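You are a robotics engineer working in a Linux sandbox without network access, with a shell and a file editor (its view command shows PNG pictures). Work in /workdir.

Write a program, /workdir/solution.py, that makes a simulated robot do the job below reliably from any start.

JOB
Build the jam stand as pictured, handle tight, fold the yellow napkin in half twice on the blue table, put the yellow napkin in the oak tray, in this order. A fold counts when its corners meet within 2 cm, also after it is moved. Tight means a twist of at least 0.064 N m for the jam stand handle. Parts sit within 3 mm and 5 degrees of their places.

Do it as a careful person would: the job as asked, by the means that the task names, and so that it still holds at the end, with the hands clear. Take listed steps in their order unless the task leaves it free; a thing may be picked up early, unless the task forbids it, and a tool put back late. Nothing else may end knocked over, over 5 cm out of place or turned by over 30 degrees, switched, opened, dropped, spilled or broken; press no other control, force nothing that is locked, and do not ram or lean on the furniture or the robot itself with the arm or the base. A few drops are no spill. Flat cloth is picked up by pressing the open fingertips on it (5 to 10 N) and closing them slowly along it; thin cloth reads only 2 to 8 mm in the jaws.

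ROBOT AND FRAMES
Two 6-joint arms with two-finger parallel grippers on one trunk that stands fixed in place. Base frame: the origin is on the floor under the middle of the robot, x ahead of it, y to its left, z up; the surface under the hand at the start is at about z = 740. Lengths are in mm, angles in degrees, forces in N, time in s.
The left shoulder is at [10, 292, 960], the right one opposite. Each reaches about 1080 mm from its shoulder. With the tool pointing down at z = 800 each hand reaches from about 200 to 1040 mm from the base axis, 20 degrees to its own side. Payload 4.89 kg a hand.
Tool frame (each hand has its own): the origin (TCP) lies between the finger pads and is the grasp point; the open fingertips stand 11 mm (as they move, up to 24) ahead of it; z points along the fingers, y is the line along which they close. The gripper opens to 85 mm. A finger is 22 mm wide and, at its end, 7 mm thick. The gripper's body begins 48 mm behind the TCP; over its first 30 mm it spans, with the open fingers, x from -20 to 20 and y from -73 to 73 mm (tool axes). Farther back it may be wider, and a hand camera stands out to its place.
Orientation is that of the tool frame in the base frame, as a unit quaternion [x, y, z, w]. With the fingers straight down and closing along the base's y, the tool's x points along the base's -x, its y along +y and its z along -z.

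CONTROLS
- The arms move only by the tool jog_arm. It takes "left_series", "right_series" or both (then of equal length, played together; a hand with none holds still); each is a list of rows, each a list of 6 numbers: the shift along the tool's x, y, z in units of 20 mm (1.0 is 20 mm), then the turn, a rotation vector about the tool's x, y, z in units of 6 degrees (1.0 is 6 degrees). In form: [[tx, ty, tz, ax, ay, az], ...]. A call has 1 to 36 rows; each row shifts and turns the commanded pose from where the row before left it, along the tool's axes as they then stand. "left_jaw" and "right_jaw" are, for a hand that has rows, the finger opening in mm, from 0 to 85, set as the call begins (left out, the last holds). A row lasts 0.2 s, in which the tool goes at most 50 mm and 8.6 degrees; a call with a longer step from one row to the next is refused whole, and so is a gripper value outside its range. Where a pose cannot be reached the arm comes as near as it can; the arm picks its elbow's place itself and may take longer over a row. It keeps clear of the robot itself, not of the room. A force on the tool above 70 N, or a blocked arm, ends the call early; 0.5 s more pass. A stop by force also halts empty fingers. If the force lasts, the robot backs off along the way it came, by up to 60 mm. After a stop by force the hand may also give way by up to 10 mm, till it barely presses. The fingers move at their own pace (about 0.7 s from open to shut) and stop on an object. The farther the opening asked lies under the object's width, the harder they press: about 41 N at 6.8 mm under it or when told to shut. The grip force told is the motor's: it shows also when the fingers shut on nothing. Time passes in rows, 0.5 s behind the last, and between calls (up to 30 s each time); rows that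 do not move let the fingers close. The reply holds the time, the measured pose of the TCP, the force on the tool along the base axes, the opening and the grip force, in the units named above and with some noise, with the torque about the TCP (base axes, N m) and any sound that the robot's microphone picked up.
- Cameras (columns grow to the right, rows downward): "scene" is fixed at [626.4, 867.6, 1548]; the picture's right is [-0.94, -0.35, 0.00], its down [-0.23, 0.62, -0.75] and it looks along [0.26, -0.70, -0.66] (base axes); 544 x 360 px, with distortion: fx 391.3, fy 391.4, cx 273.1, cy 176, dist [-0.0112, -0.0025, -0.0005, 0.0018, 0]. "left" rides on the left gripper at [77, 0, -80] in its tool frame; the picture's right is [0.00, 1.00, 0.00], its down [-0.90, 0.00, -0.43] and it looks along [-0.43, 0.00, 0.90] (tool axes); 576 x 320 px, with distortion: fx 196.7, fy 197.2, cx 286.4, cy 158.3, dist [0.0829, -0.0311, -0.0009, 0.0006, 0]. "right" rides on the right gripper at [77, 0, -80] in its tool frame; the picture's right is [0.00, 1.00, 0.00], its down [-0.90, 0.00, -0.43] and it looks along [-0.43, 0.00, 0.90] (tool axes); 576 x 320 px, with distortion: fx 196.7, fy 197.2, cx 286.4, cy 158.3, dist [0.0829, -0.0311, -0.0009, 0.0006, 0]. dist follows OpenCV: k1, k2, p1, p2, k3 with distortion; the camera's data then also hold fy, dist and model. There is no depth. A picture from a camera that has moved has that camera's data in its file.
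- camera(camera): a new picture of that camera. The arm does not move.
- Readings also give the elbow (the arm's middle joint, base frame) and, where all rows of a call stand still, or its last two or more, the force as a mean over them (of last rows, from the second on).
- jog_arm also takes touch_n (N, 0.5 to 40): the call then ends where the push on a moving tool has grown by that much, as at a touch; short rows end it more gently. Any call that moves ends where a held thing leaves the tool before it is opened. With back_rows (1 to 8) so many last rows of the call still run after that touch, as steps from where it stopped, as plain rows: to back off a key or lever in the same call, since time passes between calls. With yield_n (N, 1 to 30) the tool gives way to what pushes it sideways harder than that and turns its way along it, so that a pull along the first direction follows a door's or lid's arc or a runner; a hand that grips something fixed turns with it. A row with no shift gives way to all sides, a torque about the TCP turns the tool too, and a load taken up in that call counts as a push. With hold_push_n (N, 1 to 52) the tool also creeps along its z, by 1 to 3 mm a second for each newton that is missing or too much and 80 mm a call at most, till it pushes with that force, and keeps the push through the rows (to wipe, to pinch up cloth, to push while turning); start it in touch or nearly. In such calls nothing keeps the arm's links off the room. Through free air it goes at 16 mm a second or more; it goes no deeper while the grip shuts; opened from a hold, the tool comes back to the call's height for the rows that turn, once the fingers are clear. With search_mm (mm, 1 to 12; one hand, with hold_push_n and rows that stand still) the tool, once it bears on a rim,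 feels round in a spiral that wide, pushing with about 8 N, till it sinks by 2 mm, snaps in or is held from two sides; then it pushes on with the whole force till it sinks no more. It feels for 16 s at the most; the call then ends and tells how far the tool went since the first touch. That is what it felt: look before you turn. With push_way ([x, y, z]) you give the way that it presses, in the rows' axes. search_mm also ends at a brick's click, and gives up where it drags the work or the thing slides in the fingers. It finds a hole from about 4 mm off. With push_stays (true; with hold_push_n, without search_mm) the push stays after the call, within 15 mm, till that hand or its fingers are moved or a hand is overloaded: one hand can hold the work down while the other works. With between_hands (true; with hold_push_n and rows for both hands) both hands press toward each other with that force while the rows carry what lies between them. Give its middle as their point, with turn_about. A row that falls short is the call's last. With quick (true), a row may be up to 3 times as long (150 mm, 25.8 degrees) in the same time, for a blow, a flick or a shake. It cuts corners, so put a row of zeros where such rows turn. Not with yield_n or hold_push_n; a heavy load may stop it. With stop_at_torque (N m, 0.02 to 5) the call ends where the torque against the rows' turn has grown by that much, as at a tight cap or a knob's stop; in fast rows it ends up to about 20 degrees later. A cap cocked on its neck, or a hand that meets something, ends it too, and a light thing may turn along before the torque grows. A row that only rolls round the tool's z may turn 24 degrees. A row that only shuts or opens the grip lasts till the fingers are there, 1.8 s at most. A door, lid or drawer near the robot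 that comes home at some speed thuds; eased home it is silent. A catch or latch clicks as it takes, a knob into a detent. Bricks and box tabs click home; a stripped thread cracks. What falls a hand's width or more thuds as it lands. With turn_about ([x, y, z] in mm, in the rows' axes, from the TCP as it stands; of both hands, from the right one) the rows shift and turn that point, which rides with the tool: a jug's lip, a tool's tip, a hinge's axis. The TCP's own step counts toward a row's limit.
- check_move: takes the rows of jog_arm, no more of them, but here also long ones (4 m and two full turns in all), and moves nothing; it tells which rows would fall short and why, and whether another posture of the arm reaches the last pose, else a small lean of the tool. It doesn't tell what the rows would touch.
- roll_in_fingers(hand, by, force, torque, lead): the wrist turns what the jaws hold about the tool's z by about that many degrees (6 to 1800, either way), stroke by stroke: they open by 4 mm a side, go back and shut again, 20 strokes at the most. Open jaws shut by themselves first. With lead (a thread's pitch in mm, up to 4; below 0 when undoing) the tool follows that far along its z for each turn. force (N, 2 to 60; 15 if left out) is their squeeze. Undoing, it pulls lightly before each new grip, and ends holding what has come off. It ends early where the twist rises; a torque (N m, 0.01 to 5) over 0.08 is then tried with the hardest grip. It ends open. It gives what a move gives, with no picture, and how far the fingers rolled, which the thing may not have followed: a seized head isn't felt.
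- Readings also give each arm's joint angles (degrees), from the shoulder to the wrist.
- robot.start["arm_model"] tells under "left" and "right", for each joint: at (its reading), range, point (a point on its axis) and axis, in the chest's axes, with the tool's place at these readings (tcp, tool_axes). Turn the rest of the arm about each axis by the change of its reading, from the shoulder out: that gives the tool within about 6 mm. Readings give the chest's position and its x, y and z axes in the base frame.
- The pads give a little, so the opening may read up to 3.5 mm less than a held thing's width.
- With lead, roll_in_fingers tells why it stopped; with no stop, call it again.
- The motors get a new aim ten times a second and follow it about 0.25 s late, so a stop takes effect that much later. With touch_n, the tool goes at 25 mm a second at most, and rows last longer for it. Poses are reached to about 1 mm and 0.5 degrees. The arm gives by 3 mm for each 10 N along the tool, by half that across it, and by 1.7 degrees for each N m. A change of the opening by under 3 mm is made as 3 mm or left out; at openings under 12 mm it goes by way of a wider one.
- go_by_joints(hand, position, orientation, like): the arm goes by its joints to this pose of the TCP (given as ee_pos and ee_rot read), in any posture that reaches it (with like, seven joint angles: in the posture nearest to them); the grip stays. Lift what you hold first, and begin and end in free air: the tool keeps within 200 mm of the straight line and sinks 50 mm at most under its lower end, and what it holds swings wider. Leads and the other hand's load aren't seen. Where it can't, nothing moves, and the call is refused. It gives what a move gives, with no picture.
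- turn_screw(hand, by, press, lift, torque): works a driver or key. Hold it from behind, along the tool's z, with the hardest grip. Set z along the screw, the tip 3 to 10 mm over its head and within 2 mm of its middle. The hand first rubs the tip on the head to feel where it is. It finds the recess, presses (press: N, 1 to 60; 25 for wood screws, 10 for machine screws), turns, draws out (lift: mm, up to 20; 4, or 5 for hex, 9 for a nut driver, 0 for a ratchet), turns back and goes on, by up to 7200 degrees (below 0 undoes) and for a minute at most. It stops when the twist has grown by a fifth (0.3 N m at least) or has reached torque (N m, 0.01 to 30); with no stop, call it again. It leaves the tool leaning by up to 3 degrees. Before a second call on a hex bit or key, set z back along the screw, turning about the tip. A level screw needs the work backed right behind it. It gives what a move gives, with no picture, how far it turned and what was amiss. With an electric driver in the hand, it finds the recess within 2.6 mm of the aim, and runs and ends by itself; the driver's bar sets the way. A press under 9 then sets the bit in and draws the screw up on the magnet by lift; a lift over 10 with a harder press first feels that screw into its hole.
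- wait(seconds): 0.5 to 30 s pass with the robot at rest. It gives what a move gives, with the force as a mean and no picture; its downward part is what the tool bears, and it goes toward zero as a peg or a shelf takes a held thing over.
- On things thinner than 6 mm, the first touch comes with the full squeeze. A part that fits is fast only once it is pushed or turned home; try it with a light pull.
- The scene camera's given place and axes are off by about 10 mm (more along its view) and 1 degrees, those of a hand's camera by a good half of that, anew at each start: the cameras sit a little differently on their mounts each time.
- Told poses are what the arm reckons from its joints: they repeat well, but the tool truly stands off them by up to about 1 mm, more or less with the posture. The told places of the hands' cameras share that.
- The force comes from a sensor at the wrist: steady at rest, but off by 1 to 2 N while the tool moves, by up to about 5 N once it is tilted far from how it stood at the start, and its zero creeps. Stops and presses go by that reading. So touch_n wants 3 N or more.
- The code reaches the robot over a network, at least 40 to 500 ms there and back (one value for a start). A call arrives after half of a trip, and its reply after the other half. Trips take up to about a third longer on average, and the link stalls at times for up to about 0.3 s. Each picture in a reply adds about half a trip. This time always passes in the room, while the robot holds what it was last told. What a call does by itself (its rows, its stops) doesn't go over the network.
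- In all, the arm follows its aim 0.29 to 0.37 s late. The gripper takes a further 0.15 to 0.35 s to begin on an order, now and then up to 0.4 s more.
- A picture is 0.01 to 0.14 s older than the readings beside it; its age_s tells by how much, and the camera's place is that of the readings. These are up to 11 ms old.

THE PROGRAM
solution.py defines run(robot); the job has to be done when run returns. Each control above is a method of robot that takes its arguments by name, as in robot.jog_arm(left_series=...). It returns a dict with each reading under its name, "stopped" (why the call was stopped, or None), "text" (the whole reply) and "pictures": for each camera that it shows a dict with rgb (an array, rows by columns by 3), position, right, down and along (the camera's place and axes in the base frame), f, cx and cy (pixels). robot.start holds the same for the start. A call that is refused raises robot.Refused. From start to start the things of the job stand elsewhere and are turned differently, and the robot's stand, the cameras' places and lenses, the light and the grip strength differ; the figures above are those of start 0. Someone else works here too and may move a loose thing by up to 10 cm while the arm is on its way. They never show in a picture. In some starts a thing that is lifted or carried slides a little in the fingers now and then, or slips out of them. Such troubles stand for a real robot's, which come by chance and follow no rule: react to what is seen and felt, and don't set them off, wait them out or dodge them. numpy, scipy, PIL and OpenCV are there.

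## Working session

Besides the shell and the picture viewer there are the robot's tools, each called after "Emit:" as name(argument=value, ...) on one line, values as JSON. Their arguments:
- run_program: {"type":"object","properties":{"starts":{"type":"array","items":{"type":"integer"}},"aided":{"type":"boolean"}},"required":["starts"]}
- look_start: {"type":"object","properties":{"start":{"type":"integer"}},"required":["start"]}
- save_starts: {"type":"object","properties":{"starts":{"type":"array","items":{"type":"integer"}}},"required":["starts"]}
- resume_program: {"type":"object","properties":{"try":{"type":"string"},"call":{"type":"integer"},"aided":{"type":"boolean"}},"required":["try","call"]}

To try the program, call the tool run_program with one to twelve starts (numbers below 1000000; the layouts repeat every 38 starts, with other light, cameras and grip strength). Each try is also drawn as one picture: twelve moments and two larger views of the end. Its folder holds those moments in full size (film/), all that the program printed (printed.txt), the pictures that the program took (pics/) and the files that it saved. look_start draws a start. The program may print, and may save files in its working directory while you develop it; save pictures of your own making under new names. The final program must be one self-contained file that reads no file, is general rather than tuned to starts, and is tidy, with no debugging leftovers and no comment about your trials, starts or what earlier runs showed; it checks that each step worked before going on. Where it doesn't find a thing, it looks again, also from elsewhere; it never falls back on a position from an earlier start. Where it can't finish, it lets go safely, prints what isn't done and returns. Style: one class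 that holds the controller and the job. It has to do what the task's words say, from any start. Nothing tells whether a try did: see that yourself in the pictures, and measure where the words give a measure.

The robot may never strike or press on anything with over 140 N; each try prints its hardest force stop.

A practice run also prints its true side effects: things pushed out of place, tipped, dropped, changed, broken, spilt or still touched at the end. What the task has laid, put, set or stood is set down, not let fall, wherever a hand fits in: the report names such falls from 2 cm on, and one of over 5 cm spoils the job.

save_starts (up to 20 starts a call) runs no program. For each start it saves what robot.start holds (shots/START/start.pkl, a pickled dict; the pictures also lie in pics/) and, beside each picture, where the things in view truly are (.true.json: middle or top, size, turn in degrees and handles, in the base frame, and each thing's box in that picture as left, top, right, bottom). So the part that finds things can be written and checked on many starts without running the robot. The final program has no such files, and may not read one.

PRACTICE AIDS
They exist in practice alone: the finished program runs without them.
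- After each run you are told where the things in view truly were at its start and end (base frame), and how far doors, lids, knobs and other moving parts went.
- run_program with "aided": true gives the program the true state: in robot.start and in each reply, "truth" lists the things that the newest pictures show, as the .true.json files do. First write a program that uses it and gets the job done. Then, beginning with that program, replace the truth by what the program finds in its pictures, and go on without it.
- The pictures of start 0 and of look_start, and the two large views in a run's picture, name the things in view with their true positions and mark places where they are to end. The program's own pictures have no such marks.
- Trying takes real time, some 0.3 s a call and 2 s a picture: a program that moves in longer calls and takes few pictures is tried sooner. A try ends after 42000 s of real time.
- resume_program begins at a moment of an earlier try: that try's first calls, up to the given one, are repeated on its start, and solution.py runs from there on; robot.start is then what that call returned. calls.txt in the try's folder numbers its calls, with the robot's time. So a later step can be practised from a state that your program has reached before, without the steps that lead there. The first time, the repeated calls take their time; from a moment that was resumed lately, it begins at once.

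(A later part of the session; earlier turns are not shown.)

```bash
cd /workdir; ls; wc -l src/*; cat src/a_head.py src/b_vision.py
```

```text
__pycache__
dev
pics
runs
shots
solution.py
src
start0
view
  158 src/a_head.py
  291 src/b_vision.py
  171 src/c_move.py
  128 src/d_find.py
  330 src/e_stand.py
  176 src/f_napkin.py
   13 src/g_run.py
    3 src/z_end.py
 1270 total
"""Builds the jam stand, folds the napkin in half twice and lays it in the tray.

Lengths are in mm, angles in degrees, forces in N. The place of a thing is [x, y, z, yaw],
with z at its foot. The pose of a hand is (position of the TCP, rotation matrix).
"""
from contextlib import suppress
from types import SimpleNamespace

import cv2
import numpy as np
from scipy.ndimage import gaussian_filter, gaussian_filter1d
from scipy.optimize import least_squares
from scipy.spatial.transform import Rotation, Slerp

TABLE = 740.0
UP = np.array([0.0, 0.0, 1.0])
DOWN = np.diag([-1.0, 1.0, -1.0])
CAMERA = np.array([77.0, 0.0, -80.0])
HANDS = ('left', 'right')
SIDE = {'left': 1, 'right': -1}
STILL = [0.0] * 6


def spin(axis, angle):
    return Rotation.from_rotvec(unit(axis) * angle, degrees=True).as_matrix()


def rx(angle):
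    return spin((1, 0, 0), angle)


def ry(angle):
    return spin((0, 1, 0), angle)


def rz(angle):
    return spin((0, 0, 1), angle)


def unit(vector):
    return np.asarray(vector, float) / np.linalg.norm(vector, axis=-1, keepdims=True)


def apart(a, b):
    """Level distance between two points or places."""
    return np.hypot(a[0] - b[0], a[1] - b[1])


def askew(R, S):
    """Angle between two turns."""
    return np.degrees(Rotation.from_matrix(R.T @ S).magnitude())


def wrap(angle, period):
    return (angle + period / 2) % period - period / 2


def shifted(place, offset):
    """The place that lies at an offset in the axes of another one."""
    return np.r_[place[:3] + rz(place[3]) @ offset, place[3]]


def solid(*levels, straight=(0, 0)):
    """Corners of a convex body from (height, radius) levels, round or with straight sides."""
    return np.array([rz(90 * quarter + angle)[:, 0] * radius + (x * straight[0] / 2, y * straight[1] / 2, height)
                     for height, radius in levels
                     for quarter, (x, y) in enumerate(((1, 1), (-1, 1), (-1, -1), (1, -1)))
                     for angle in range(0, 91, 10)])


def shape(bodies, colour, contrast, level, period=0, face=None):
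    """A thing to look for: its convex bodies, its colour, the contrast that shows its outline best, the
    height of its widest part, its symmetry in yaw and, if only one face stands out, the bodies of that face."""
    return SimpleNamespace(bodies=bodies, colour=colour, contrast=contrast, level=level, period=period, face=face or bodies)


def lying(middle, slope, height, grip, width, pitch):
    """How a part lies: where its middle is from its foot, the slope and the height of its axis. And how it is
    taken to be stood up: how far from its foot, its width there, and the angle between it and the fingers."""
    return SimpleNamespace(middle=middle, slope=slope, height=height, grip=grip, width=width, pitch=pitch)


def laid(bodies, name):
    """The bodies of a part that lies along x, with its middle at the origin and its foot toward -x."""
    part = LYING[name]
    return [(body - part.middle * UP) @ ry(90 - part.slope).T + part.height * UP for body in bodies]


# The parts and their number. The base is long in y, the spoon block in x.
PARTS = {'base': 1, 'block': 1, 'handle': 1, 'marmalade': 1, 'raspberry': 1, 'lid': 2, 'spoon': 2}
BASE_TOP, RECESS_FLOOR, HOLE_FLOOR, STUD, THREAD = 22, 13, 6, 9, 3
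RECESS_AT, HOLE_AT, BLOCK_HOLE_AT, POT_HEIGHT, LID_PLUG, KNOB_AT = 53, 32, 26, 60, 6, 111
HANDLE = [solid((0, 8), (11, 8), (18, 5)), solid((18, 5), (93, 5)), solid((93, 5), (99, 14), (112, 14), (116, 9))]
OVAL = solid(*[(99 - 17 * np.cos(angle), 12.2 * np.sin(angle)) for angle in np.linspace(0, np.pi, 9)])
SPOON = [solid((0, 4.5), (45, 6), (64, 5.8), (84, 3.7)), np.c_[0.6 * np.maximum(OVAL[:, 0], 0) - 3.6, OVAL[:, 1:]]]
POT, JAM = [solid((0, 28), (POT_HEIGHT, 28))], [solid((4, 24), (44, 24))]
LID = [solid((LID_PLUG, 28), (9, 28)), solid((0, 9), (27, 9), (29, 6))]

# The seats of the parts, those of the base in the order of the leaflet, and how deep they are.
SEATS = {'base': [('handle', (0, 0, BASE_TOP)), ('marmalade', (0, RECESS_AT, RECESS_FLOOR)), ('raspberry', (0, -RECESS_AT, RECESS_FLOOR))]
         + [('lid', (0, side * RECESS_AT, RECESS_FLOOR + POT_HEIGHT - LID_PLUG)) for side in (1, -1)]
         + [('spoon', (side * HOLE_AT, 0, HOLE_FLOOR)) for side in (1, -1)],
         'block': [('spoon', (side * BLOCK_HOLE_AT, 0, HOLE_FLOOR)) for side in (-1, 1)]}
DEPTHS = {'handle': STUD - THREAD, 'marmalade': BASE_TOP - RECESS_FLOOR, 'raspberry': BASE_TOP - RECESS_FLOOR,
          'lid': LID_PLUG, 'spoon': BASE_TOP - HOLE_FLOOR}

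# How standing parts are taken: height of the grip, opening before it, width in the jaws.
GRIPS = {'marmalade': (57, 72, 56), 'raspberry': (57, 72, 56), 'lid': (39, 35, 17.6), 'spoon': (106, 40, 23.7)}
LYING = {'handle': lying(58, 3.4, 11.3, 70, 9.7, 72), 'spoon': lying(58, 0, 6, 60, 11.7, 72),
         'marmalade': lying(24, 0, 28, 38, 56, 45), 'raspberry': lying(24, 0, 28, 38, 56, 45)}

SHAPES = {
    'base': shape([solid((2, 45), (4, 47), (19, 47), (BASE_TOP, 45), straight=(0, 92))], 'walnut', 'dark', 22, 180),
    'block': shape([solid((0, 1), (22, 1), straight=(98, 38))], 'ash', 'tint', 22, 180),
    'handle': shape(HANDLE, 'steel', 'odd', 112),
    'marmalade': shape(POT, 'marmalade', 'red glow', 44, face=[solid((44, 24))]),
    'raspberry': shape(POT, 'raspberry', 'red glow', 44, face=[solid((44, 24))]),
    'lid': shape(LID, 'beech', 'glow', 9),
    'spoon': shape(SPOON, 'beech', 'glow', 99, 180),
    'lying handle': shape(laid(HANDLE, 'handle'), 'steel', 'odd', 11, 360),
    'lying marmalade': shape(laid(POT, 'marmalade'), 'marmalade', 'red', 28, 360, laid(JAM, 'marmalade')),
    'lying raspberry': shape(laid(POT, 'raspberry'), 'raspberry', 'red', 28, 360, laid(JAM, 'raspberry')),
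    'lying spoon': shape(laid(SPOON, 'spoon'), 'beech', 'tint', 6, 360),
    'tray': shape([solid((0, 18), (35, 22), straight=(216, 216))], 'oak', 'tint', 35, 90),
}
# The shapes in which each part may be found loose on the table.
FORMS = {part: [part] * (part not in ('handle', 'spoon')) + ['lying ' + part] * (part in LYING) for part in PARTS}

# The napkin is pinched with this opening, so far inside its hem, which takes up so much of its length.
PINCH, PINCH_INSET, GATHER = 42, 9, 16
# Its corners are laid so far over the table's edge. There all layers are taken, so far from the hem and from the table.
OVERHANG, INSET, EDGE_GAP = 16, 15, 2.5

# Spots of the table over which the right hand looks for the parts.
LOOKOUTS = [(745, -340), (900, -400), (720, -500), (900, -200), (680, -200), (780, -40)]


class Job:
    """The controller of both arms and the job that they do."""

    class Hitch(Exception):
        """A step did not go as it should."""

    def __init__(self, robot):
        self.robot = robot
        self.reply = robot.start
        self.aim = {hand: self.pose(hand) for hand in HANDS}
        self.idle_wrench = {hand: self.wrench(hand) for hand in HANDS}
        self.mounting = {hand: np.zeros(6) for hand in HANDS}
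        self.blue = {}
        self.loose = {form: [] for forms in FORMS.values() for form in forms}
        self.riders = {'base': [], 'block': list(SEATS['block'])}
        self.held = None
        self.tight = False
        self.napkin = None
        self.table_edge = None
        self.crest = None

    # ---- Seeing ----

    def look(self, hand):
        return self.make_view(hand, self.robot.camera(camera=hand)['pictures'][hand])

    def make_view(self, hand, picture):
        """A picture with its camera, the pixels not hidden by the fingers and its colour classes."""
        view = SimpleNamespace(
            rgb=picture['rgb'].astype(np.float32), lens=picture['dist'],
            focal=np.array([picture['f'], picture['fy']]), centre=np.array([picture['cx'], picture['cy']]),
            told=(np.array(picture['position']), np.array([picture[k] for k in ('right', 'down', 'along')]).T))
        self.mount(view, self.mounting[hand])
        view.free = ~self.cover(view, self.fingers(hand))
        self.classify(hand, view)
        return view

    def fingers(self, hand):
        """Convex bodies round the fingers of a hand as they now stand."""
        p, R = self.pose(hand)
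        half, tip = self.width(hand) / 2, self.tip(self.width(hand))
        links = ([(14, half - 3, tip + 4), (14, half + 12, tip + 4), (16, half - 4, tip - 45), (16, half + 22, tip - 45)],
                 [(18, half - 4, tip - 38), (18, half + 26, tip - 30), (22, 0, -52), (22, half + 42, -42)])
        return [p + np.array([(e * x, s * y, z) for x, y, z in link for e in (1, -1)]) @ R.T for link in links for s in (1, -1)]

    def classify(self, hand, view):
        """Sorts the pixels by their colour against that of the blue table, allowing for red lost by overexposure."""
        smooth = cv2.GaussianBlur(view.rgb, (0, 0), 0.7)
        logs, clipped = np.log(smooth + 8), smooth > 248
        tones = np.dstack([logs[..., 0] - logs[..., 2], logs[..., 0] - logs[..., 1], logs.mean(2)])
        view.blank = clipped[..., 0] & clipped[..., 2]
        if hand not in self.blue:
            found, seen = self.sample(view, tones, self.grid(view.eye, 450, TABLE, 8), view.free & ~clipped[..., 2])
            found = found[seen & (found[..., 0] > -0.7)]
            self.blue[hand] = np.median(found[found[:, 0] < np.percentile(found[:, 0], 8) + 0.12], 0)
        blue = self.blue[hand]
        warm, red, light = np.moveaxis(tones - blue, 2, 0)
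        r, g, b = np.moveaxis((view.rgb + 8) * np.float32(np.exp([-blue[0], blue[1] - blue[0], 0])), 2, 0)
        scale, tint = np.float32(np.exp(blue[2])), np.tanh(np.log(r / b) / 0.6)
        around = (np.float32(cv2.medianBlur(np.uint8(tint * 120 + 128), 61)) - 128) / 120
        view.contrasts = {'tint': tint, 'odd': np.tanh((tint - around) / 0.22), 'glow': (r - b) / scale, 'dark': -b / scale,
                          'red': np.log(r / g), 'red glow': (r - g) / scale}
        lost = clipped[..., 0] * np.maximum((warm - red) / 0.54 - warm, 0)
        plain, restored = self.colours(warm, red, light), self.colours(warm + lost, red + lost, light)
        view.colours = {name: np.float32(plain[name] | restored[name]) for name in plain}

    @staticmethod
    def colours(warm, red, light):
        """Masks of the materials, from the logs of red over blue, of red over green and of the brightness."""
        return {
            'table': abs(warm) < 0.25,
            'steel': (warm > 0.1) & (warm < 0.36) & (light > -0.6),
            'walnut': (warm > 0.36) & (warm < 1) & (red > 0.52 * warm) & (red < 0.8 * warm) & (light < 0.25),
            'marmalade': ((warm > 1.2) & (red > 0.55) & (red < 0.62 * warm)
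                          | (warm > 0.5) & (red > 0.55 * warm) & (red < 0.8 * warm) & (light > 0.05)),
            'raspberry': (warm > 0.3) & (red > 0.82 * warm),
            'beech': (warm > 0.62) & (warm < 1.02) & (abs(red - 0.46 * warm) < 0.045),
            'ash': (warm > 0.42) & (warm < 0.95) & (abs(red - 0.47 * warm) < 0.045),
            'oak': (warm > 0.72) & (warm < 1.3) & (abs(red - 0.435 * warm) < 0.055),
            'yellow': (warm > 0.8) & (red < 0.16 + 0.2 * warm),
            'cloth': (warm > 0.33) & (red < 0.16 + 0.2 * warm) & (light > -0.6)}

    @staticmethod
    def mount(view, error):
        """Places the camera of a view, given the shift and turn by which it is off its told place."""
        view.eye = view.told[0] + view.told[1] @ error[:3]
        view.axes = view.told[1] @ Rotation.from_rotvec(error[3:], degrees=True).as_matrix()

    @staticmethod
    def project(view, points):
        """Pixels of points in the base frame; far outside the picture where they can't be in it."""
        local = (points - view.eye) @ view.axes
        x, y = np.moveaxis(local[..., :2] / np.maximum(local[..., 2:], 1), -1, 0)
        k1, k2, p1, p2, k3 = view.lens
        r = np.minimum(x * x + y * y, 2.8)
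        gain = 1 + r * (k1 + r * (k2 + r * k3))
        bent = np.stack([x * gain + 2 * p1 * x * y + p2 * (r + 2 * x * x),
                         y * gain + 2 * p2 * x * y + p1 * (r + 2 * y * y)], -1)
        return np.clip(bent * view.focal + view.centre, -9999, 9999).astype(np.float32)

    def cover(self, view, bodies):
        """The pixels that convex bodies cover."""
        mask = np.zeros(view.rgb.shape[:2], np.uint8)
        for body in bodies:
            cv2.fillConvexPoly(mask, cv2.convexHull(np.int32(self.project(view, body) * 8)), 1, shift=3)
        return mask > 0

    def sample(self, view, image, points, free=None):
        """Values of an image at a table of points, and which of these are in sight."""
        pixels = self.project(view, points)
        free = view.free if free is None else free
        return (cv2.remap(image, pixels, None, cv2.INTER_LINEAR, borderMode=cv2.BORDER_REPLICATE),
                cv2.remap(np.uint8(free), pixels, None, cv2.INTER_NEAREST) > 0)

    @staticmethod
    def grid(centre, half, z, step):
        steps = np.arange(-half, half + step / 2, step)
        x, y = np.meshgrid(centre[0] + steps, centre[1] + steps, indexing='ij')
        return np.dstack([x, y, np.full_like(x, z)])

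    @staticmethod
    def placed(bodies, place):
        return [body @ rz(place[3]).T + place[:3] for body in bodies]

    def outline(self, view, bodies):
        """Points all round the silhouettes of convex bodies, with their outward normals."""
        points, normals = [], []
        for body in bodies:
            local = (body - view.eye) @ view.axes
            flat = np.float32(local[:, :2] / local[:, 2:] * view.focal)
            hull = cv2.convexHull(flat, returnPoints=False)[:, 0]
            hull = np.r_[hull, hull[0]]
            run = np.r_[0, np.cumsum(np.linalg.norm(np.diff(flat[hull], axis=0), axis=1))]
            stops = np.arange(1, run[-1], max(2, run[-1] / 200))
            before, at, after = (np.transpose([np.interp(stops + d, run, c) for c in body[hull].T]) for d in (-1, 0, 1))
            normal = unit(np.cross(after - before, at - view.eye))
            points.append(at)
            normals.append(normal * np.sign(((at - body.mean(0)) * normal).sum(1))[:, None])
        return np.vstack(points), np.vstack(normals)

    def fit(self, view, name, guess, hidden=(), play=(20, 20, 0, 20), reach=7):
        """Moves a shape onto the edges in a view.

        hidden: bodies that may stand in front of it. play: how far each number of the guess may be off.
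        Returns the place, the share of the outline that is in sight, and the share of that on an edge.
        """
        kind, place, grow = SHAPES[name], np.array(guess, float), 0.0
        free = view.free & (cv2.dilate(np.uint8(self.cover(view, hidden)), np.ones((5, 5), np.uint8)) == 0)
        image = view.contrasts[kind.contrast]
        stiff = 4 / np.maximum(np.r_[np.multiply(play, (1, 1, 1, kind.period > 0)), 1], 1e-3) ** 2
        for span in (reach, reach / 2 + 1, 3, 2.5):
            bodies = self.placed(kind.face, place)
            if ((np.vstack(bodies) - view.eye) @ view.axes[:, 2]).min() < 20:
                return place, 0.0, 0.0
            points, normals = self.outline(view, bodies)
            pixel = np.linalg.norm(points - view.eye, axis=1).mean() / view.focal[0]
            margin, count = 10, int(4 * span / pixel) + 1
            offsets = np.arange(-count - margin, count + margin + 1) * pixel / 4 + grow
            values, seen = self.sample(view, image, points[:, None] + offsets[:, None] * normals[:, None], free)
            outer = self.sample(view, image, (points + 2 * pixel * normals)[None], ~self.cover(view, bodies))[1][0]
            inner = ~outer & self.sample(view, image, points[None], np.ones_like(free))[1][0]
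            seen = seen.all(1) & outer
            sight = seen.sum() / max((~inner).sum(), 1)
            if seen.sum() < 12:
                return place, 0.0, 0.0
            fall = -gaussian_filter1d(values[seen], 3, axis=1, order=1)[:, margin:-margin]
            best, sharp = fall.argmax(1), fall.max(1)
            real = (best > 0) & (best < 2 * count) & (sharp > max(0.25 * np.median(sharp), 0.006))
            if real.sum() < 10:
                return place, sight, 0.0
            off, normals, arms = offsets[margin + best[real]], normals[seen][real], points[seen][real] - place[:3]
            rates = np.c_[normals, np.radians(np.cross(arms, normals)[:, 2]), np.ones(len(off))]
            weights = np.ones(len(off))
            for k in range(8):
                change = np.linalg.solve(rates.T * weights @ rates + np.diag(stiff),
                                         rates.T * weights @ off - stiff * np.r_[place - guess, 0])
                miss = off - rates @ change
                weights = 1 / (1 + (miss / max(0.4 * pixel, span / 2 ** k)) ** 2)
            place, grow = place + change[:4], np.clip(change[4], -2, 2)
        return place, sight, (abs(miss + change[4] - grow) < max(0.8, 0.8 * pixel)).sum() / seen.sum()

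    def candidates(self, view, name, centre, reach, z=TABLE):
        """Rough places, with scores, where a patch of a thing's colour has its form."""
        kind = SHAPES[name]
        size = np.linalg.norm(np.vstack(kind.face)[:, :2], axis=1).max()
        step = max(2.0, size / 40)
        half = int((size + 12) / step) + 1
        points = self.grid(centre, reach + size, z + kind.level, step)
        own, seen = self.sample(view, view.colours[kind.colour], points)
        seen = np.float32(seen)
        rim = cv2.getStructuringElement(cv2.MORPH_ELLIPSE, (2 * int(max(10 / step, 3)) + 1,) * 2)
        yaws, scores = np.arange(0, max(kind.period, 1), 6), []

        def share(kernel):
            total, count = (cv2.filter2D(image, -1, kernel / kernel.sum(), borderType=cv2.BORDER_CONSTANT)
                            for image in (own * seen, seen))
            return total / np.maximum(count, 0.7)

        for yaw in yaws:
            inside = np.zeros((2 * half + 1,) * 2, np.uint8)
            for body in self.placed(kind.face, np.array([0, 0, 0, yaw])):
                cv2.fillConvexPoly(inside, cv2.convexHull(np.int32((body[:, 1::-1] / step + half) * 8)), 1, shift=3)
            scores.append(share(inside) - share(cv2.dilate(inside, rim) - inside))
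        score, turn, found = np.max(scores, 0), yaws[np.argmax(scores, 0)], []
        score[abs(points[..., :2] - centre[:2]).max(2) > reach] = 0
        while score.max() > 0.27 and len(found) < 4:
            at = np.unravel_index(score.argmax(), score.shape)
            found.append((np.r_[points[at], turn[at]] - [0, 0, kind.level, 0], score[at]))
            score[np.linalg.norm(points - points[at], axis=2) < min(1.5 * size, 60)] = 0
        return found

    def bowl(self, view, due, contrast):
        """The place of a spoon's bowl straight below the camera, from the two ends of its patch; the due place if that is unclear."""
        points = self.grid(due, 30, due[2] + SHAPES['spoon'].level, 0.25)
        image = cv2.GaussianBlur(self.sample(view, view.contrasts[contrast], points)[0], (0, 0), 2)
        near = np.linalg.norm(points[..., :2] - due[:2], axis=2) < 14
        peak, found = np.unravel_index((cv2.GaussianBlur(image, (0, 0), 8) * near).argmax(), image.shape), []
        for level in np.linspace(np.percentile(image, 75), image[peak], 30):
            labels = cv2.connectedComponents(np.uint8(image >= level))[1]
            patch = points[labels == labels[peak]][:, :2]
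            across, along = (patch @ np.linalg.eigh(np.cov(patch.T, bias=True))[1]).T
            if 21 < np.ptp(along) < 28 and np.ptp(across) < 16:
                a, b = (patch[abs(along - end) < 6].mean(0) for end in (along.min(), along.max()))
                found.append(np.r_[(a + b) / 2, due[2], np.degrees(np.arctan2(a[0] - b[0], b[1] - a[1]))])
        return found[len(found) // 2] if found else due

    def from_above(self, views, colour, points):
        """For points on a level, the share of the views that see a colour there, and how many see them."""
        votes, count = np.zeros((2,) + points.shape[:2])
        for view in views:
            values, seen = self.sample(view, view.colours[colour], points, view.free & ~view.blank)
            seen &= np.linalg.norm(points - view.eye, axis=2) < 2.2 * (view.eye[2] - points[..., 2])
            votes += values * seen
            count += seen
        return votes / np.maximum(count, 1), count

    def cloth(self, views, centre, z=TABLE + 2):
        """The napkin as it lies: the points that it covers, the rectangle round them, and whether it is all in sight."""
        points = self.grid(centre, 420, z, 1.5)
        share, count = self.from_above(views, 'cloth', points)
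        mask = np.uint8((share > 0.5) & (points[..., 0] > (self.table_edge or 0)))
        narrow, wide = (cv2.morphologyEx(mask, cv2.MORPH_CLOSE, np.ones((size, size), np.uint8)) for size in (3, 17))
        mask = narrow | wide & (cv2.dilate(np.uint8(count == 0), np.ones((5, 5), np.uint8)))
        labels = cv2.connectedComponents(cv2.morphologyEx(mask, cv2.MORPH_OPEN, np.ones((5, 5), np.uint8)))[1]
        yellow = np.bincount(labels.ravel(), (self.from_above(views, 'yellow', points)[0] * (labels > 0)).ravel())
        if yellow.max() < 300:
            return None
        mask = labels == yellow.argmax()
        border = (cv2.dilate(np.uint8(mask), np.ones((5, 5), np.uint8)) > 0) & ~mask
        covered = points[mask][:, :2]
        yaws = wrap(cv2.minAreaRect(np.float32(covered))[2], 90) + np.arange(-1, 1, 0.1)
        boxes = [(yaw, *np.percentile(covered @ rz(yaw)[:2, :2], [0.2, 99.8], axis=0)) for yaw in yaws]
        yaw, low, high = min(boxes, key=lambda box: (box[2] - box[1]).sum())
        return SimpleNamespace(points=covered, centre=rz(yaw) @ np.r_[(low + high) / 2, z], yaw=yaw,
                               size=(high - low) / 0.996, whole=(count[border] > 0).mean() > 0.97)

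    def sightings(self, views, centre, z, search):
        """Directions, in each camera's axes, toward patches of the napkin's check that three views or more show."""
        points, half, tops, rows = self.grid(centre, 220, z, 1.0), 20, [], []
        for view in views:
            top, seen = self.sample(view, np.log((view.rgb[..., 2] + 20) / (view.rgb[..., 0] + 20)), points)
            rays = points - view.eye
            seen &= (rays @ view.axes[:, 2]) * np.linalg.norm(rays, axis=2) / -rays[..., 2] < 520
            tops.append((cv2.GaussianBlur(top, (0, 0), 1.5), seen))
        for i, j in np.mgrid[33:408:24, 33:408:24].reshape(2, -1).T:
            wide = np.s_[i - half - search:i + half + search + 1, j - half - search:j + half + search + 1]
            showing = [k for k, (_, seen) in enumerate(tops) if seen[wide].all()]
            if len(showing) < 3:
                continue
            patch, row = tops[showing[0]][0][i - half:i + half + 1, j - half:j + half + 1], np.zeros((len(views), 3))
            if patch.std() < 0.08:
                continue
            for k in showing:
                score = cv2.matchTemplate(tops[k][0][wide], patch, cv2.TM_CCOEFF_NORMED)
                a, b = np.unravel_index(score.argmax(), score.shape)
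                if score[a, b] > 0.8 and min(a, b) > 0 and max(a, b) < 2 * search:
                    fine = [(c[0] - c[2]) / (2 * (c[0] - 2 * c[1] + c[2])) for c in (score[a - 1:a + 2, b], score[a, b - 1:b + 2])]
                    row[k] = unit((points[i, j] + np.r_[np.add((a, b), fine) - search, 0] - views[k].eye) @ views[k].axes)
            if row.any(1).sum() >= 3:
                rows.append(row)
        return np.array(rows)

    def solve_mounting(self, views, centre):
        """The camera's error at which the sightings of all views meet, or None if they don't."""
        def misses(error):
            for view in views:
                self.mount(view, error)
            eyes = np.array([view.eye for view in views])
            rays = np.einsum('kab,nkb->nka', np.array([view.axes for view in views]), sightings)
            across = (np.eye(3) - rays[..., None] * rays[..., None, :]) * used[..., None, None]
            meet = np.linalg.solve(across.sum(1), np.einsum('nkab,kb->na', across, eyes)[..., None])[..., 0]
            return np.einsum('nkab,nkb->nka', across, meet[:, None] - eyes)[used], np.median(meet[:, 2])

        def dissent(error):
            for view in views:
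                self.mount(view, error)
            share, count = self.from_above(views, 'cloth', self.grid(centre, 260, z, 6))
            return (share * (1 - share) * count).sum()

        z, tilts = TABLE + 1, np.arange(-3.75, 4, 0.75)
        error = min((np.array([0, 0, 0, a, b, 0]) for a in tilts for b in tilts), key=dissent)
        dissent(error)
        for search in (13, 5, 3):
            sightings = self.sightings(views, centre, z, search)
            if len(sightings) < 15:
                return None
            used = sightings.any(2)
            error = least_squares(lambda e: np.r_[misses(e)[0].ravel(), e / [6, 6, 6, 0.6, 0.6, 0.6]],
                                  error, loss='soft_l1', f_scale=0.5).x
            miss, z = misses(error)
        return error if np.median(np.linalg.norm(miss, axis=1)) < 0.4 and abs(z - TABLE) < 5 else None
```

```bash
cd /workdir; cat src/c_move.py src/d_find.py
```

```text
    # ---- Moving ----

    def pose(self, hand):
        return np.array(self.reply[hand + '_ee_pos']), Rotation.from_quat(self.reply[hand + '_ee_rot']).as_matrix()

    def width(self, hand):
        return self.reply[hand + '_width']

    def wrench(self, hand):
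        return np.array([self.reply[hand + '_force'], self.reply[hand + '_torque']])

    @staticmethod
    def tip(opening):
        """How far the fingertips stand ahead of the TCP."""
        return np.interp(opening, [0, 20, 40, 60, 85], [24.5, 24, 22.5, 19, 11])

    def by_tips(self, point, R, opening=0):
        """The pose that puts the middle between the fingertips at a point."""
        return np.asarray(point, float) - self.tip(opening) * R[:, 2], R

    def send(self, control, hands, **arguments):
        """Calls a control and notes the poses from which the next rows start: the measured ones, less the arm's give."""
        try:
            self.reply = control(**arguments)
        except self.robot.Refused as refusal:
            raise self.Hitch(str(refusal))
        pressing = self.reply['stopped'] or 'touch_n' in arguments or 'hold_push_n' in arguments
        for hand in hands:
            p, R = self.pose(hand)
            if not pressing and np.linalg.norm((self.wrench(hand) - self.idle_wrench[hand])[0]) < 6:
                self.idle_wrench[hand] = self.wrench(hand)
            force, torque = self.wrench(hand) - self.idle_wrench[hand]
            self.aim[hand] = p - R @ (force @ R * [0.15, 0.15, 0.3]), Rotation.from_rotvec(-1.7 * torque, degrees=True).as_matrix() @ R

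    def jog(self, rows, jaw, **options):
        """Plays rows. Tells whether a touch that was asked for ended them; any other stop is a hitch."""
        for hand in rows:
            if jaw is not None:
                options[hand + '_jaw'] = jaw
        for first in range(0, max(map(len, rows.values())), 36):
            series = {hand + '_series': rows[hand][first:first + 36] for hand in rows}
            self.send(self.robot.jog_arm, rows, **series, **options)
            stop = self.reply['stopped']
            if stop and 'touch_n' in options and 'changed by as much' in stop:
                return True
            if stop:
                raise self.Hitch(stop)
        return False

    def move(self, ways, jaw=None, step=40.0, pause=0, **options):
        """Moves hands together along straight lines through their lists of poses, with a pause of so many rows at each."""
        rows, now = {hand: [] for hand in ways}, dict(self.aim)
        for poses in zip(*ways.values()):
            legs = {}
            for hand, (p, R) in zip(ways, poses):
                start, S = now[hand]
                now[hand] = np.asarray(p, float), S if R is None else R
                legs[hand] = S, now[hand][0] - start, Rotation.from_matrix(S.T @ now[hand][1]).as_rotvec(degrees=True)
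            count = int(max(max(np.linalg.norm(shift) / step, np.linalg.norm(turn) / 8) for _, shift, turn in legs.values())) + 1
            for hand, (S, shift, turn) in legs.items():
                for k in range(count):
                    R = S @ Rotation.from_rotvec(turn * k / count, degrees=True).as_matrix()
                    rows[hand].append((np.r_[shift @ R / 20, turn / 6] / count).tolist())
                rows[hand] += [STILL] * pause
        if self.jog({hand: rows[hand] + [STILL] * (not pause) for hand in ways}, jaw, **options):
            return True
        for hand in ways:
            p, R = self.pose(hand)
            if np.linalg.norm(p - now[hand][0]) > 10 or askew(R, now[hand][1]) > 6:
                raise self.Hitch(f'the {hand} hand did not get to its aim')
        return False

    def go(self, hand, p, R=None, **options):
        return self.move({hand: [(p, R)]}, **options)

    def stay(self, hands, jaw=None, rows=3, **options):
        self.jog({hand: [STILL] * rows for hand in hands}, jaw, **options)

    def joints(self, hand, p, R):
        """The six angles with which an arm takes a pose in its usual posture, or None."""
        model, joints = self.robot.start['arm_model'][hand], [0, 1, 3, 4, 5, 6]
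        chest = np.array(self.robot.start['chest axes']).T
        p, R = (p - np.array(self.robot.start['chest position'])) @ chest, chest.T @ R
        home = np.array(model['at'])[joints]
        angles = home + (0, 0, 0, 0, 0, np.degrees(np.arctan2(R[0, 1] + R[1, 0], R[1, 1] - R[0, 0])))
        for _ in range(60):
            turn, shift, points, axes = np.eye(3), np.zeros(3), [], []
            for k, angle in zip(joints, angles - home):
                point, joint = np.array(model['point'][k]), spin(model['axis'][k], angle)
                points.append(turn @ point + shift)
                axes.append(turn @ unit(model['axis'][k]))
                turn, shift = turn @ joint, shift + turn @ (point - joint @ point)
            tcp, tool = turn @ model['tcp'] + shift, turn @ np.array(model['tool_axes']).T
            error = np.r_[(p - tcp) / 200, Rotation.from_matrix(R @ tool.T).as_rotvec()]
            if abs(error).max() < 2e-3:
                return np.r_[angles[:5], wrap(angles[5], 360)]
            rates = np.vstack([np.cross(axes, tcp - points).T / 200, np.transpose(axes)])
            change = rates.T @ np.linalg.solve(rates @ rates.T + 1e-3 * np.eye(6), error)
            angles += np.degrees(change * min(1, 0.4 / abs(change).max()))
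            angles[2] = max(angles[2], 2)
        return None

    def reaches(self, hand, p, R, bend=15):
        """Whether an arm can take a pose with its elbow still bent and its wrist clear of its stops."""
        angles = self.joints(hand, p, R)
        return angles is not None and angles[2] > bend and -60 < angles[3] < 268 and 20 < angles[4] < 160 and abs(angles[5]) < 168

    def room(self, poses, opening, but=None):
        """For each pose, the least gap between the hand, with what it holds, and the things on the table."""
        half = opening / 2
        balls = [(0, side * y, z, radius) for side in (1, -1) for y, z, radius in
                 ((half + 2, self.tip(opening) - 9, 10), (half + 9, -8, 12), (half + 12, -30, 15), (half / 2 + 32, -55, 20))]
        balls = np.array(balls + [(0, 0, -68, 20), (0, 0, -100, 42), (0, 0, -135, 45), (0, 0, -190, 45), (80, 0, -95, 30)])
        if self.held:
            corners = np.vstack(self.held_bodies(np.zeros(3), np.eye(3)))[::3]
            balls = np.vstack([balls, np.c_[corners, np.zeros(len(corners))]])
        posts = [(0, 0, 0, 0)]
        for name, place in self.things():
            if but is None or apart(place, but) > 8:
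                for body in SHAPES[name].bodies:
                    low, high = body.min(0), body.max(0)
                    radius = (high - low)[:2].min() / 2
                    posts += [np.r_[shifted(place, np.r_[at, high[2]])[:3], radius]
                              for at in np.linspace(low[:2] + radius, high[:2] - radius, 5)]
        posts = np.array(posts)
        gaps = np.array([p + balls[:, :3] @ R.T for p, R in poses])[:, :, None] - posts[:, :3]
        aside = np.maximum(np.linalg.norm(gaps[..., :2], axis=3) - posts[:, 3], 0)
        return (np.hypot(aside, np.maximum(gaps[..., 2], 0)) - balls[:, 3, None]).min((1, 2))

    def drawn_in(self, hand, p, R, bend):
        """A position, or a nearer one if that is beyond the arm's reach."""
        return next((p - (back, 0, 0) for back in range(0, 120, 12) if self.reaches(hand, p - (back, 0, 0), R, bend)), p)

    def raised(self, hand, p, R, z):
        return p if p[2] >= z else self.drawn_in(hand, np.r_[p[:2], z], R, 10)

    def route(self, p, R, opening):
        """The lowest way of the right hand to a pose that passes everything: up, across by a slight detour or none, and down."""
        start, S = self.aim['right']
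        roll, last = self.reply['right_joint angles'][6], self.joints('right', p, R)
        turns = [S, rz(last[0] - (roll + last[5]) / 2) @ DOWN, R] if last is not None and abs(last[5] - roll) > 140 else [S, R]
        blend = Slerp(np.linspace(0, 1, len(turns)), Rotation.from_matrix(turns))(np.linspace(0, 1, 26)).as_matrix()
        last_gap = np.clip(self.room([(p, R)], opening)[0] - 3, 5, 20)
        for z in np.arange(min(start[2], p[2], 1000), 1020, 12):
            a, b = self.raised('right', start, S, z), self.raised('right', p, R, z)
            halfway = self.drawn_in('right', (a + b) / 2, blend[13], 10 + askew(S, R) / 8)
            for detour in (0, 0.25, -0.25, 0.45, -0.45) if self.held else (0,):
                middle = halfway + detour * np.cross(UP, b - a)
                way = np.linspace([a, middle], [middle, b], 13, axis=1).reshape(-1, 3)
                gaps = np.minimum(last_gap + np.linalg.norm(way - p, axis=1) / 4, 20)
                if ((self.room(zip(way, blend), opening) > gaps).all()
                        and (not detour or (middle[:2] > (660, -540)).all() and self.reaches('right', middle, blend[13]))):
                    return [(a, S), (middle, blend[13]), (b, R), (p, R)]
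        return [(a, S), (halfway, blend[13]), (b, R), (p, R)]

    def travel(self, p, R, jaw=None):
        way = self.route(p, R, max(self.width('right'), jaw or 0))
        self.move({'right': way}, jaw, *((30, 2) if self.held else (40, 1)))

    def overlook(self, hand, point, distance, roll=0):
        """A pose whose camera has a point in the middle of the part of its picture that the fingers leave free."""
        for lean in range(-8, 40, 4):
            R = rx(roll) @ ry(-lean) @ DOWN
            p = np.asarray(point[:3], float) - R @ (CAMERA + distance * ry(-8)[:, 2])
            if self.reaches(hand, p, R, 25):
                break
        return p, R

    def park(self, hand):
        return [(np.array([580, SIDE[hand] * 330, 1040]), DOWN)]

    # ---- Knowing where things are ----

    def calibrate(self, hand):
        """Finds how a hand's camera truly sits, from six views of the napkin's check."""
        side, other = SIDE[hand], HANDS[hand == 'left']
        self.move({other: self.park(other), hand: [((740, side * 60, 1000), DOWN)]}, jaw=85)
        for _ in range(3):
            views = [self.look(hand)]
            napkin = self.cloth(views, (830, 0))
            if napkin is None:
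                self.go(hand, self.aim[hand][0] + (0, side * 150, 0))
                continue
            for offset, yaw, pitch in (((-115, 30, 120), 0, -25), ((-45, 70, 130), 75, -10), ((-85, 90, 180), 75, 15),
                                       ((-105, 50, 120), 0, 15), ((-75, 10, 140), -75, 25)):
                self.go(hand, napkin.centre + np.multiply(offset, (1, side, 1)), rz(-side * yaw) @ ry(pitch) @ DOWN)
                views.append(self.look(hand))
            self.go(hand, napkin.centre + (-95, side * 60, 260), DOWN)
            error = self.solve_mounting(views, napkin.centre)
            if error is not None:
                self.mounting[hand] = error
                return views
        raise self.Hitch(f'the {hand} camera could not be calibrated on the napkin')

    def things(self):
        """Shapes and places of all parts that are known to be on the table."""
        return [thing for name, places in self.loose.items() for place in places
                for thing in [(name, place)] + self.riding(name, place)]

    def riding(self, name, place):
        return [(rider, shifted(place, offset)) for rider, offset in self.riders.get(name, ())]

    def lacking(self, part):
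        """How many parts of a kind are neither known to be in a seat nor to be loose on the table."""
        seated = [name for riders in self.riders.values() for name, _ in riders]
        return PARTS[part] - seated.count(part) - sum(len(self.loose[form]) for form in FORMS[part])

    def held_bodies(self, p, R):
        return [p + (self.held.foot + body @ self.held.axes.T) @ R.T for body in SHAPES[self.held.name].bodies]

    def refine(self, view, name, guess, **options):
        """Fits a thing in a view, minding whatever may stand in front of it."""
        level = guess[2] + SHAPES[name].level
        others = [(other, place) for other, places in self.loose.items() if other != name for place in places]
        others += [rider for other, place in others + [(name, guess)] for rider in self.riding(other, place)]
        hidden = [body for other, place in others if other != name or apart(place, guess) > 12
                  for body in self.placed(SHAPES[other].bodies, place) if body[:, 2].max() > level + 8]
        if self.held:
            hidden += self.held_bodies(*self.pose('right'))
        guesses = [guess]
        if name.startswith('lying'):
            guesses = [shifted(guess, (slide, 0, 0)) + (0, 0, 0, turn) for turn in (0, 180) for slide in (0, -8, 8)]
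        elif name == 'spoon':
            guesses = [guess + (0, 0, 0, turn) for turn in range(0, 360, 45)]
        place, sight, match = max((self.fit(view, name, start, hidden, **options) for start in guesses), key=lambda found: found[2])
        if name in ('lying marmalade', 'lying raspberry'):
            place[3] += 180 * self.foot_first(view, name, place)
        place[3] = wrap(place[3], SHAPES[name].period or 360)
        return place, sight, match

    def foot_first(self, view, name, place):
        """Whether a lying pot is the other way round: the empty glass above its jam shows by a faint tint."""
        this, other = (self.cover(view, self.placed(SHAPES[name].bodies, place + (0, 0, 0, turn))) & view.free for turn in (0, 180))
        tints = [np.median(np.r_[view.contrasts['tint'][end], 0]) for end in (this & ~other, other & ~this)]
        return tints[1] > tints[0]

    def search(self, view, name, centre, reach):
        """The things of a shape that a view shows clearly: how clearly, the shape and the place."""
        found, least = [], 0.55 if name == 'base' and self.riders['base'] else 1
        for guess, score in self.candidates(view, name, np.asarray(centre), reach):
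            place, sight, match = self.refine(view, name, guess)
            if sight > 0.5 * least and match > 0.6 and score * match > 0.45 * least:
                found.append((score * match, name, place))
        return sorted(found, key=lambda thing: -thing[0])

    def note_seated(self, view, carrier, seat):
        """Counts a part as being in a seat of the base or the block if a view shows it there."""
        name, due = seat[0], shifted(self.loose[carrier][0], seat[1])
        place, sight, match = self.refine(view, name, due, play=(10, 10, 0, 10))
        clear, near = (0.42, 6) if name in ('handle', 'spoon') else (0.68, 4.5)
        if sight > 0.3 and match > clear and apart(place, due) < near:
            self.riders[carrier].append(seat)

    def find_more(self, view, part, centre):
        """Looks for what is lacking of a kind of part, in its seats and then on the table."""
        for carrier, seats in SEATS.items():
            for seat in seats:
                if seat[0] == part and self.lacking(part) and self.loose[carrier] and seat not in self.riders[carrier]:
                    self.note_seated(view, carrier, seat)
        found = [thing for form in FORMS[part] if self.lacking(part) for thing in self.search(view, form, centre, 290)]
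        for _, form, place in sorted(found, key=lambda thing: -thing[0]):
            if self.lacking(part) and all(part not in other or apart(place, at) > 35 for other, at in self.things()):
                self.loose[form].append(place)

    def survey(self, first):
        """Looks over the parts, from one lookout after another, until each is found where it now is."""
        for x, y in LOOKOUTS[first:] + LOOKOUTS[:first]:
            self.travel(*self.overlook('right', (x, y, TABLE), 360), jaw=85)
            view = self.look('right')
            for name, places in self.loose.items():
                fits = [(old,) + self.refine(view, name, old) for old in places]
                places[:] = [old if sight < 0.5 else new for old, new, sight, match in fits if sight < 0.3 or match > 0.55]
            for part in filter(self.lacking, PARTS):
                self.find_more(view, part, (x + 60, y))
            if not any(map(self.lacking, PARTS)):
                return
        raise self.Hitch('not found: ' + ', '.join(filter(self.lacking, PARTS)))

    def confirm(self, name, index=0, view=None):
        """Takes a close look at a loose thing just before acting on it."""
        old = self.loose[name][index]
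        place, sight, match = self.refine(view or self.look('right'), name, old)
        if sight < 0.08 or match < 0.5:
            raise self.Hitch(f'the {name} is no longer where it was')
        if name == 'base' and apart(place, old) < 4:
            place = old + wrap(place - old, 180) * sight / (sight + 0.5)
        self.loose[name][index] = place
        return place

    def stance(self, carrier, offset):
        """Looks straight down on the spoon in a hole: the slant that it has, and the angle by which its bowl is turned."""
        due = shifted(self.loose[carrier][0], offset)
        poses = [(due[:3] + 226 * UP - rz(due[3] + yaw) @ DOWN @ CAMERA, rz(due[3] + yaw) @ DOWN) for yaw in (0, 45, 90)]
        self.travel(*next((pose for pose in poses if self.reaches('right', *pose)), poses[-1]), jaw=85)
        view = self.look('right')
        due = shifted(self.confirm(carrier, view=view), offset)
        place = self.bowl(view, due, 'glow' if carrier == 'base' else 'tint')
        turned, lean = wrap(place[3] - due[3], 180), np.degrees(apart(place, due) / SHAPES['spoon'].level)
        return spin(np.cross(UP, (place - due)[:3]), lean) if lean > 2.4 else np.eye(3), turned * (abs(turned) > 3.5)
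```

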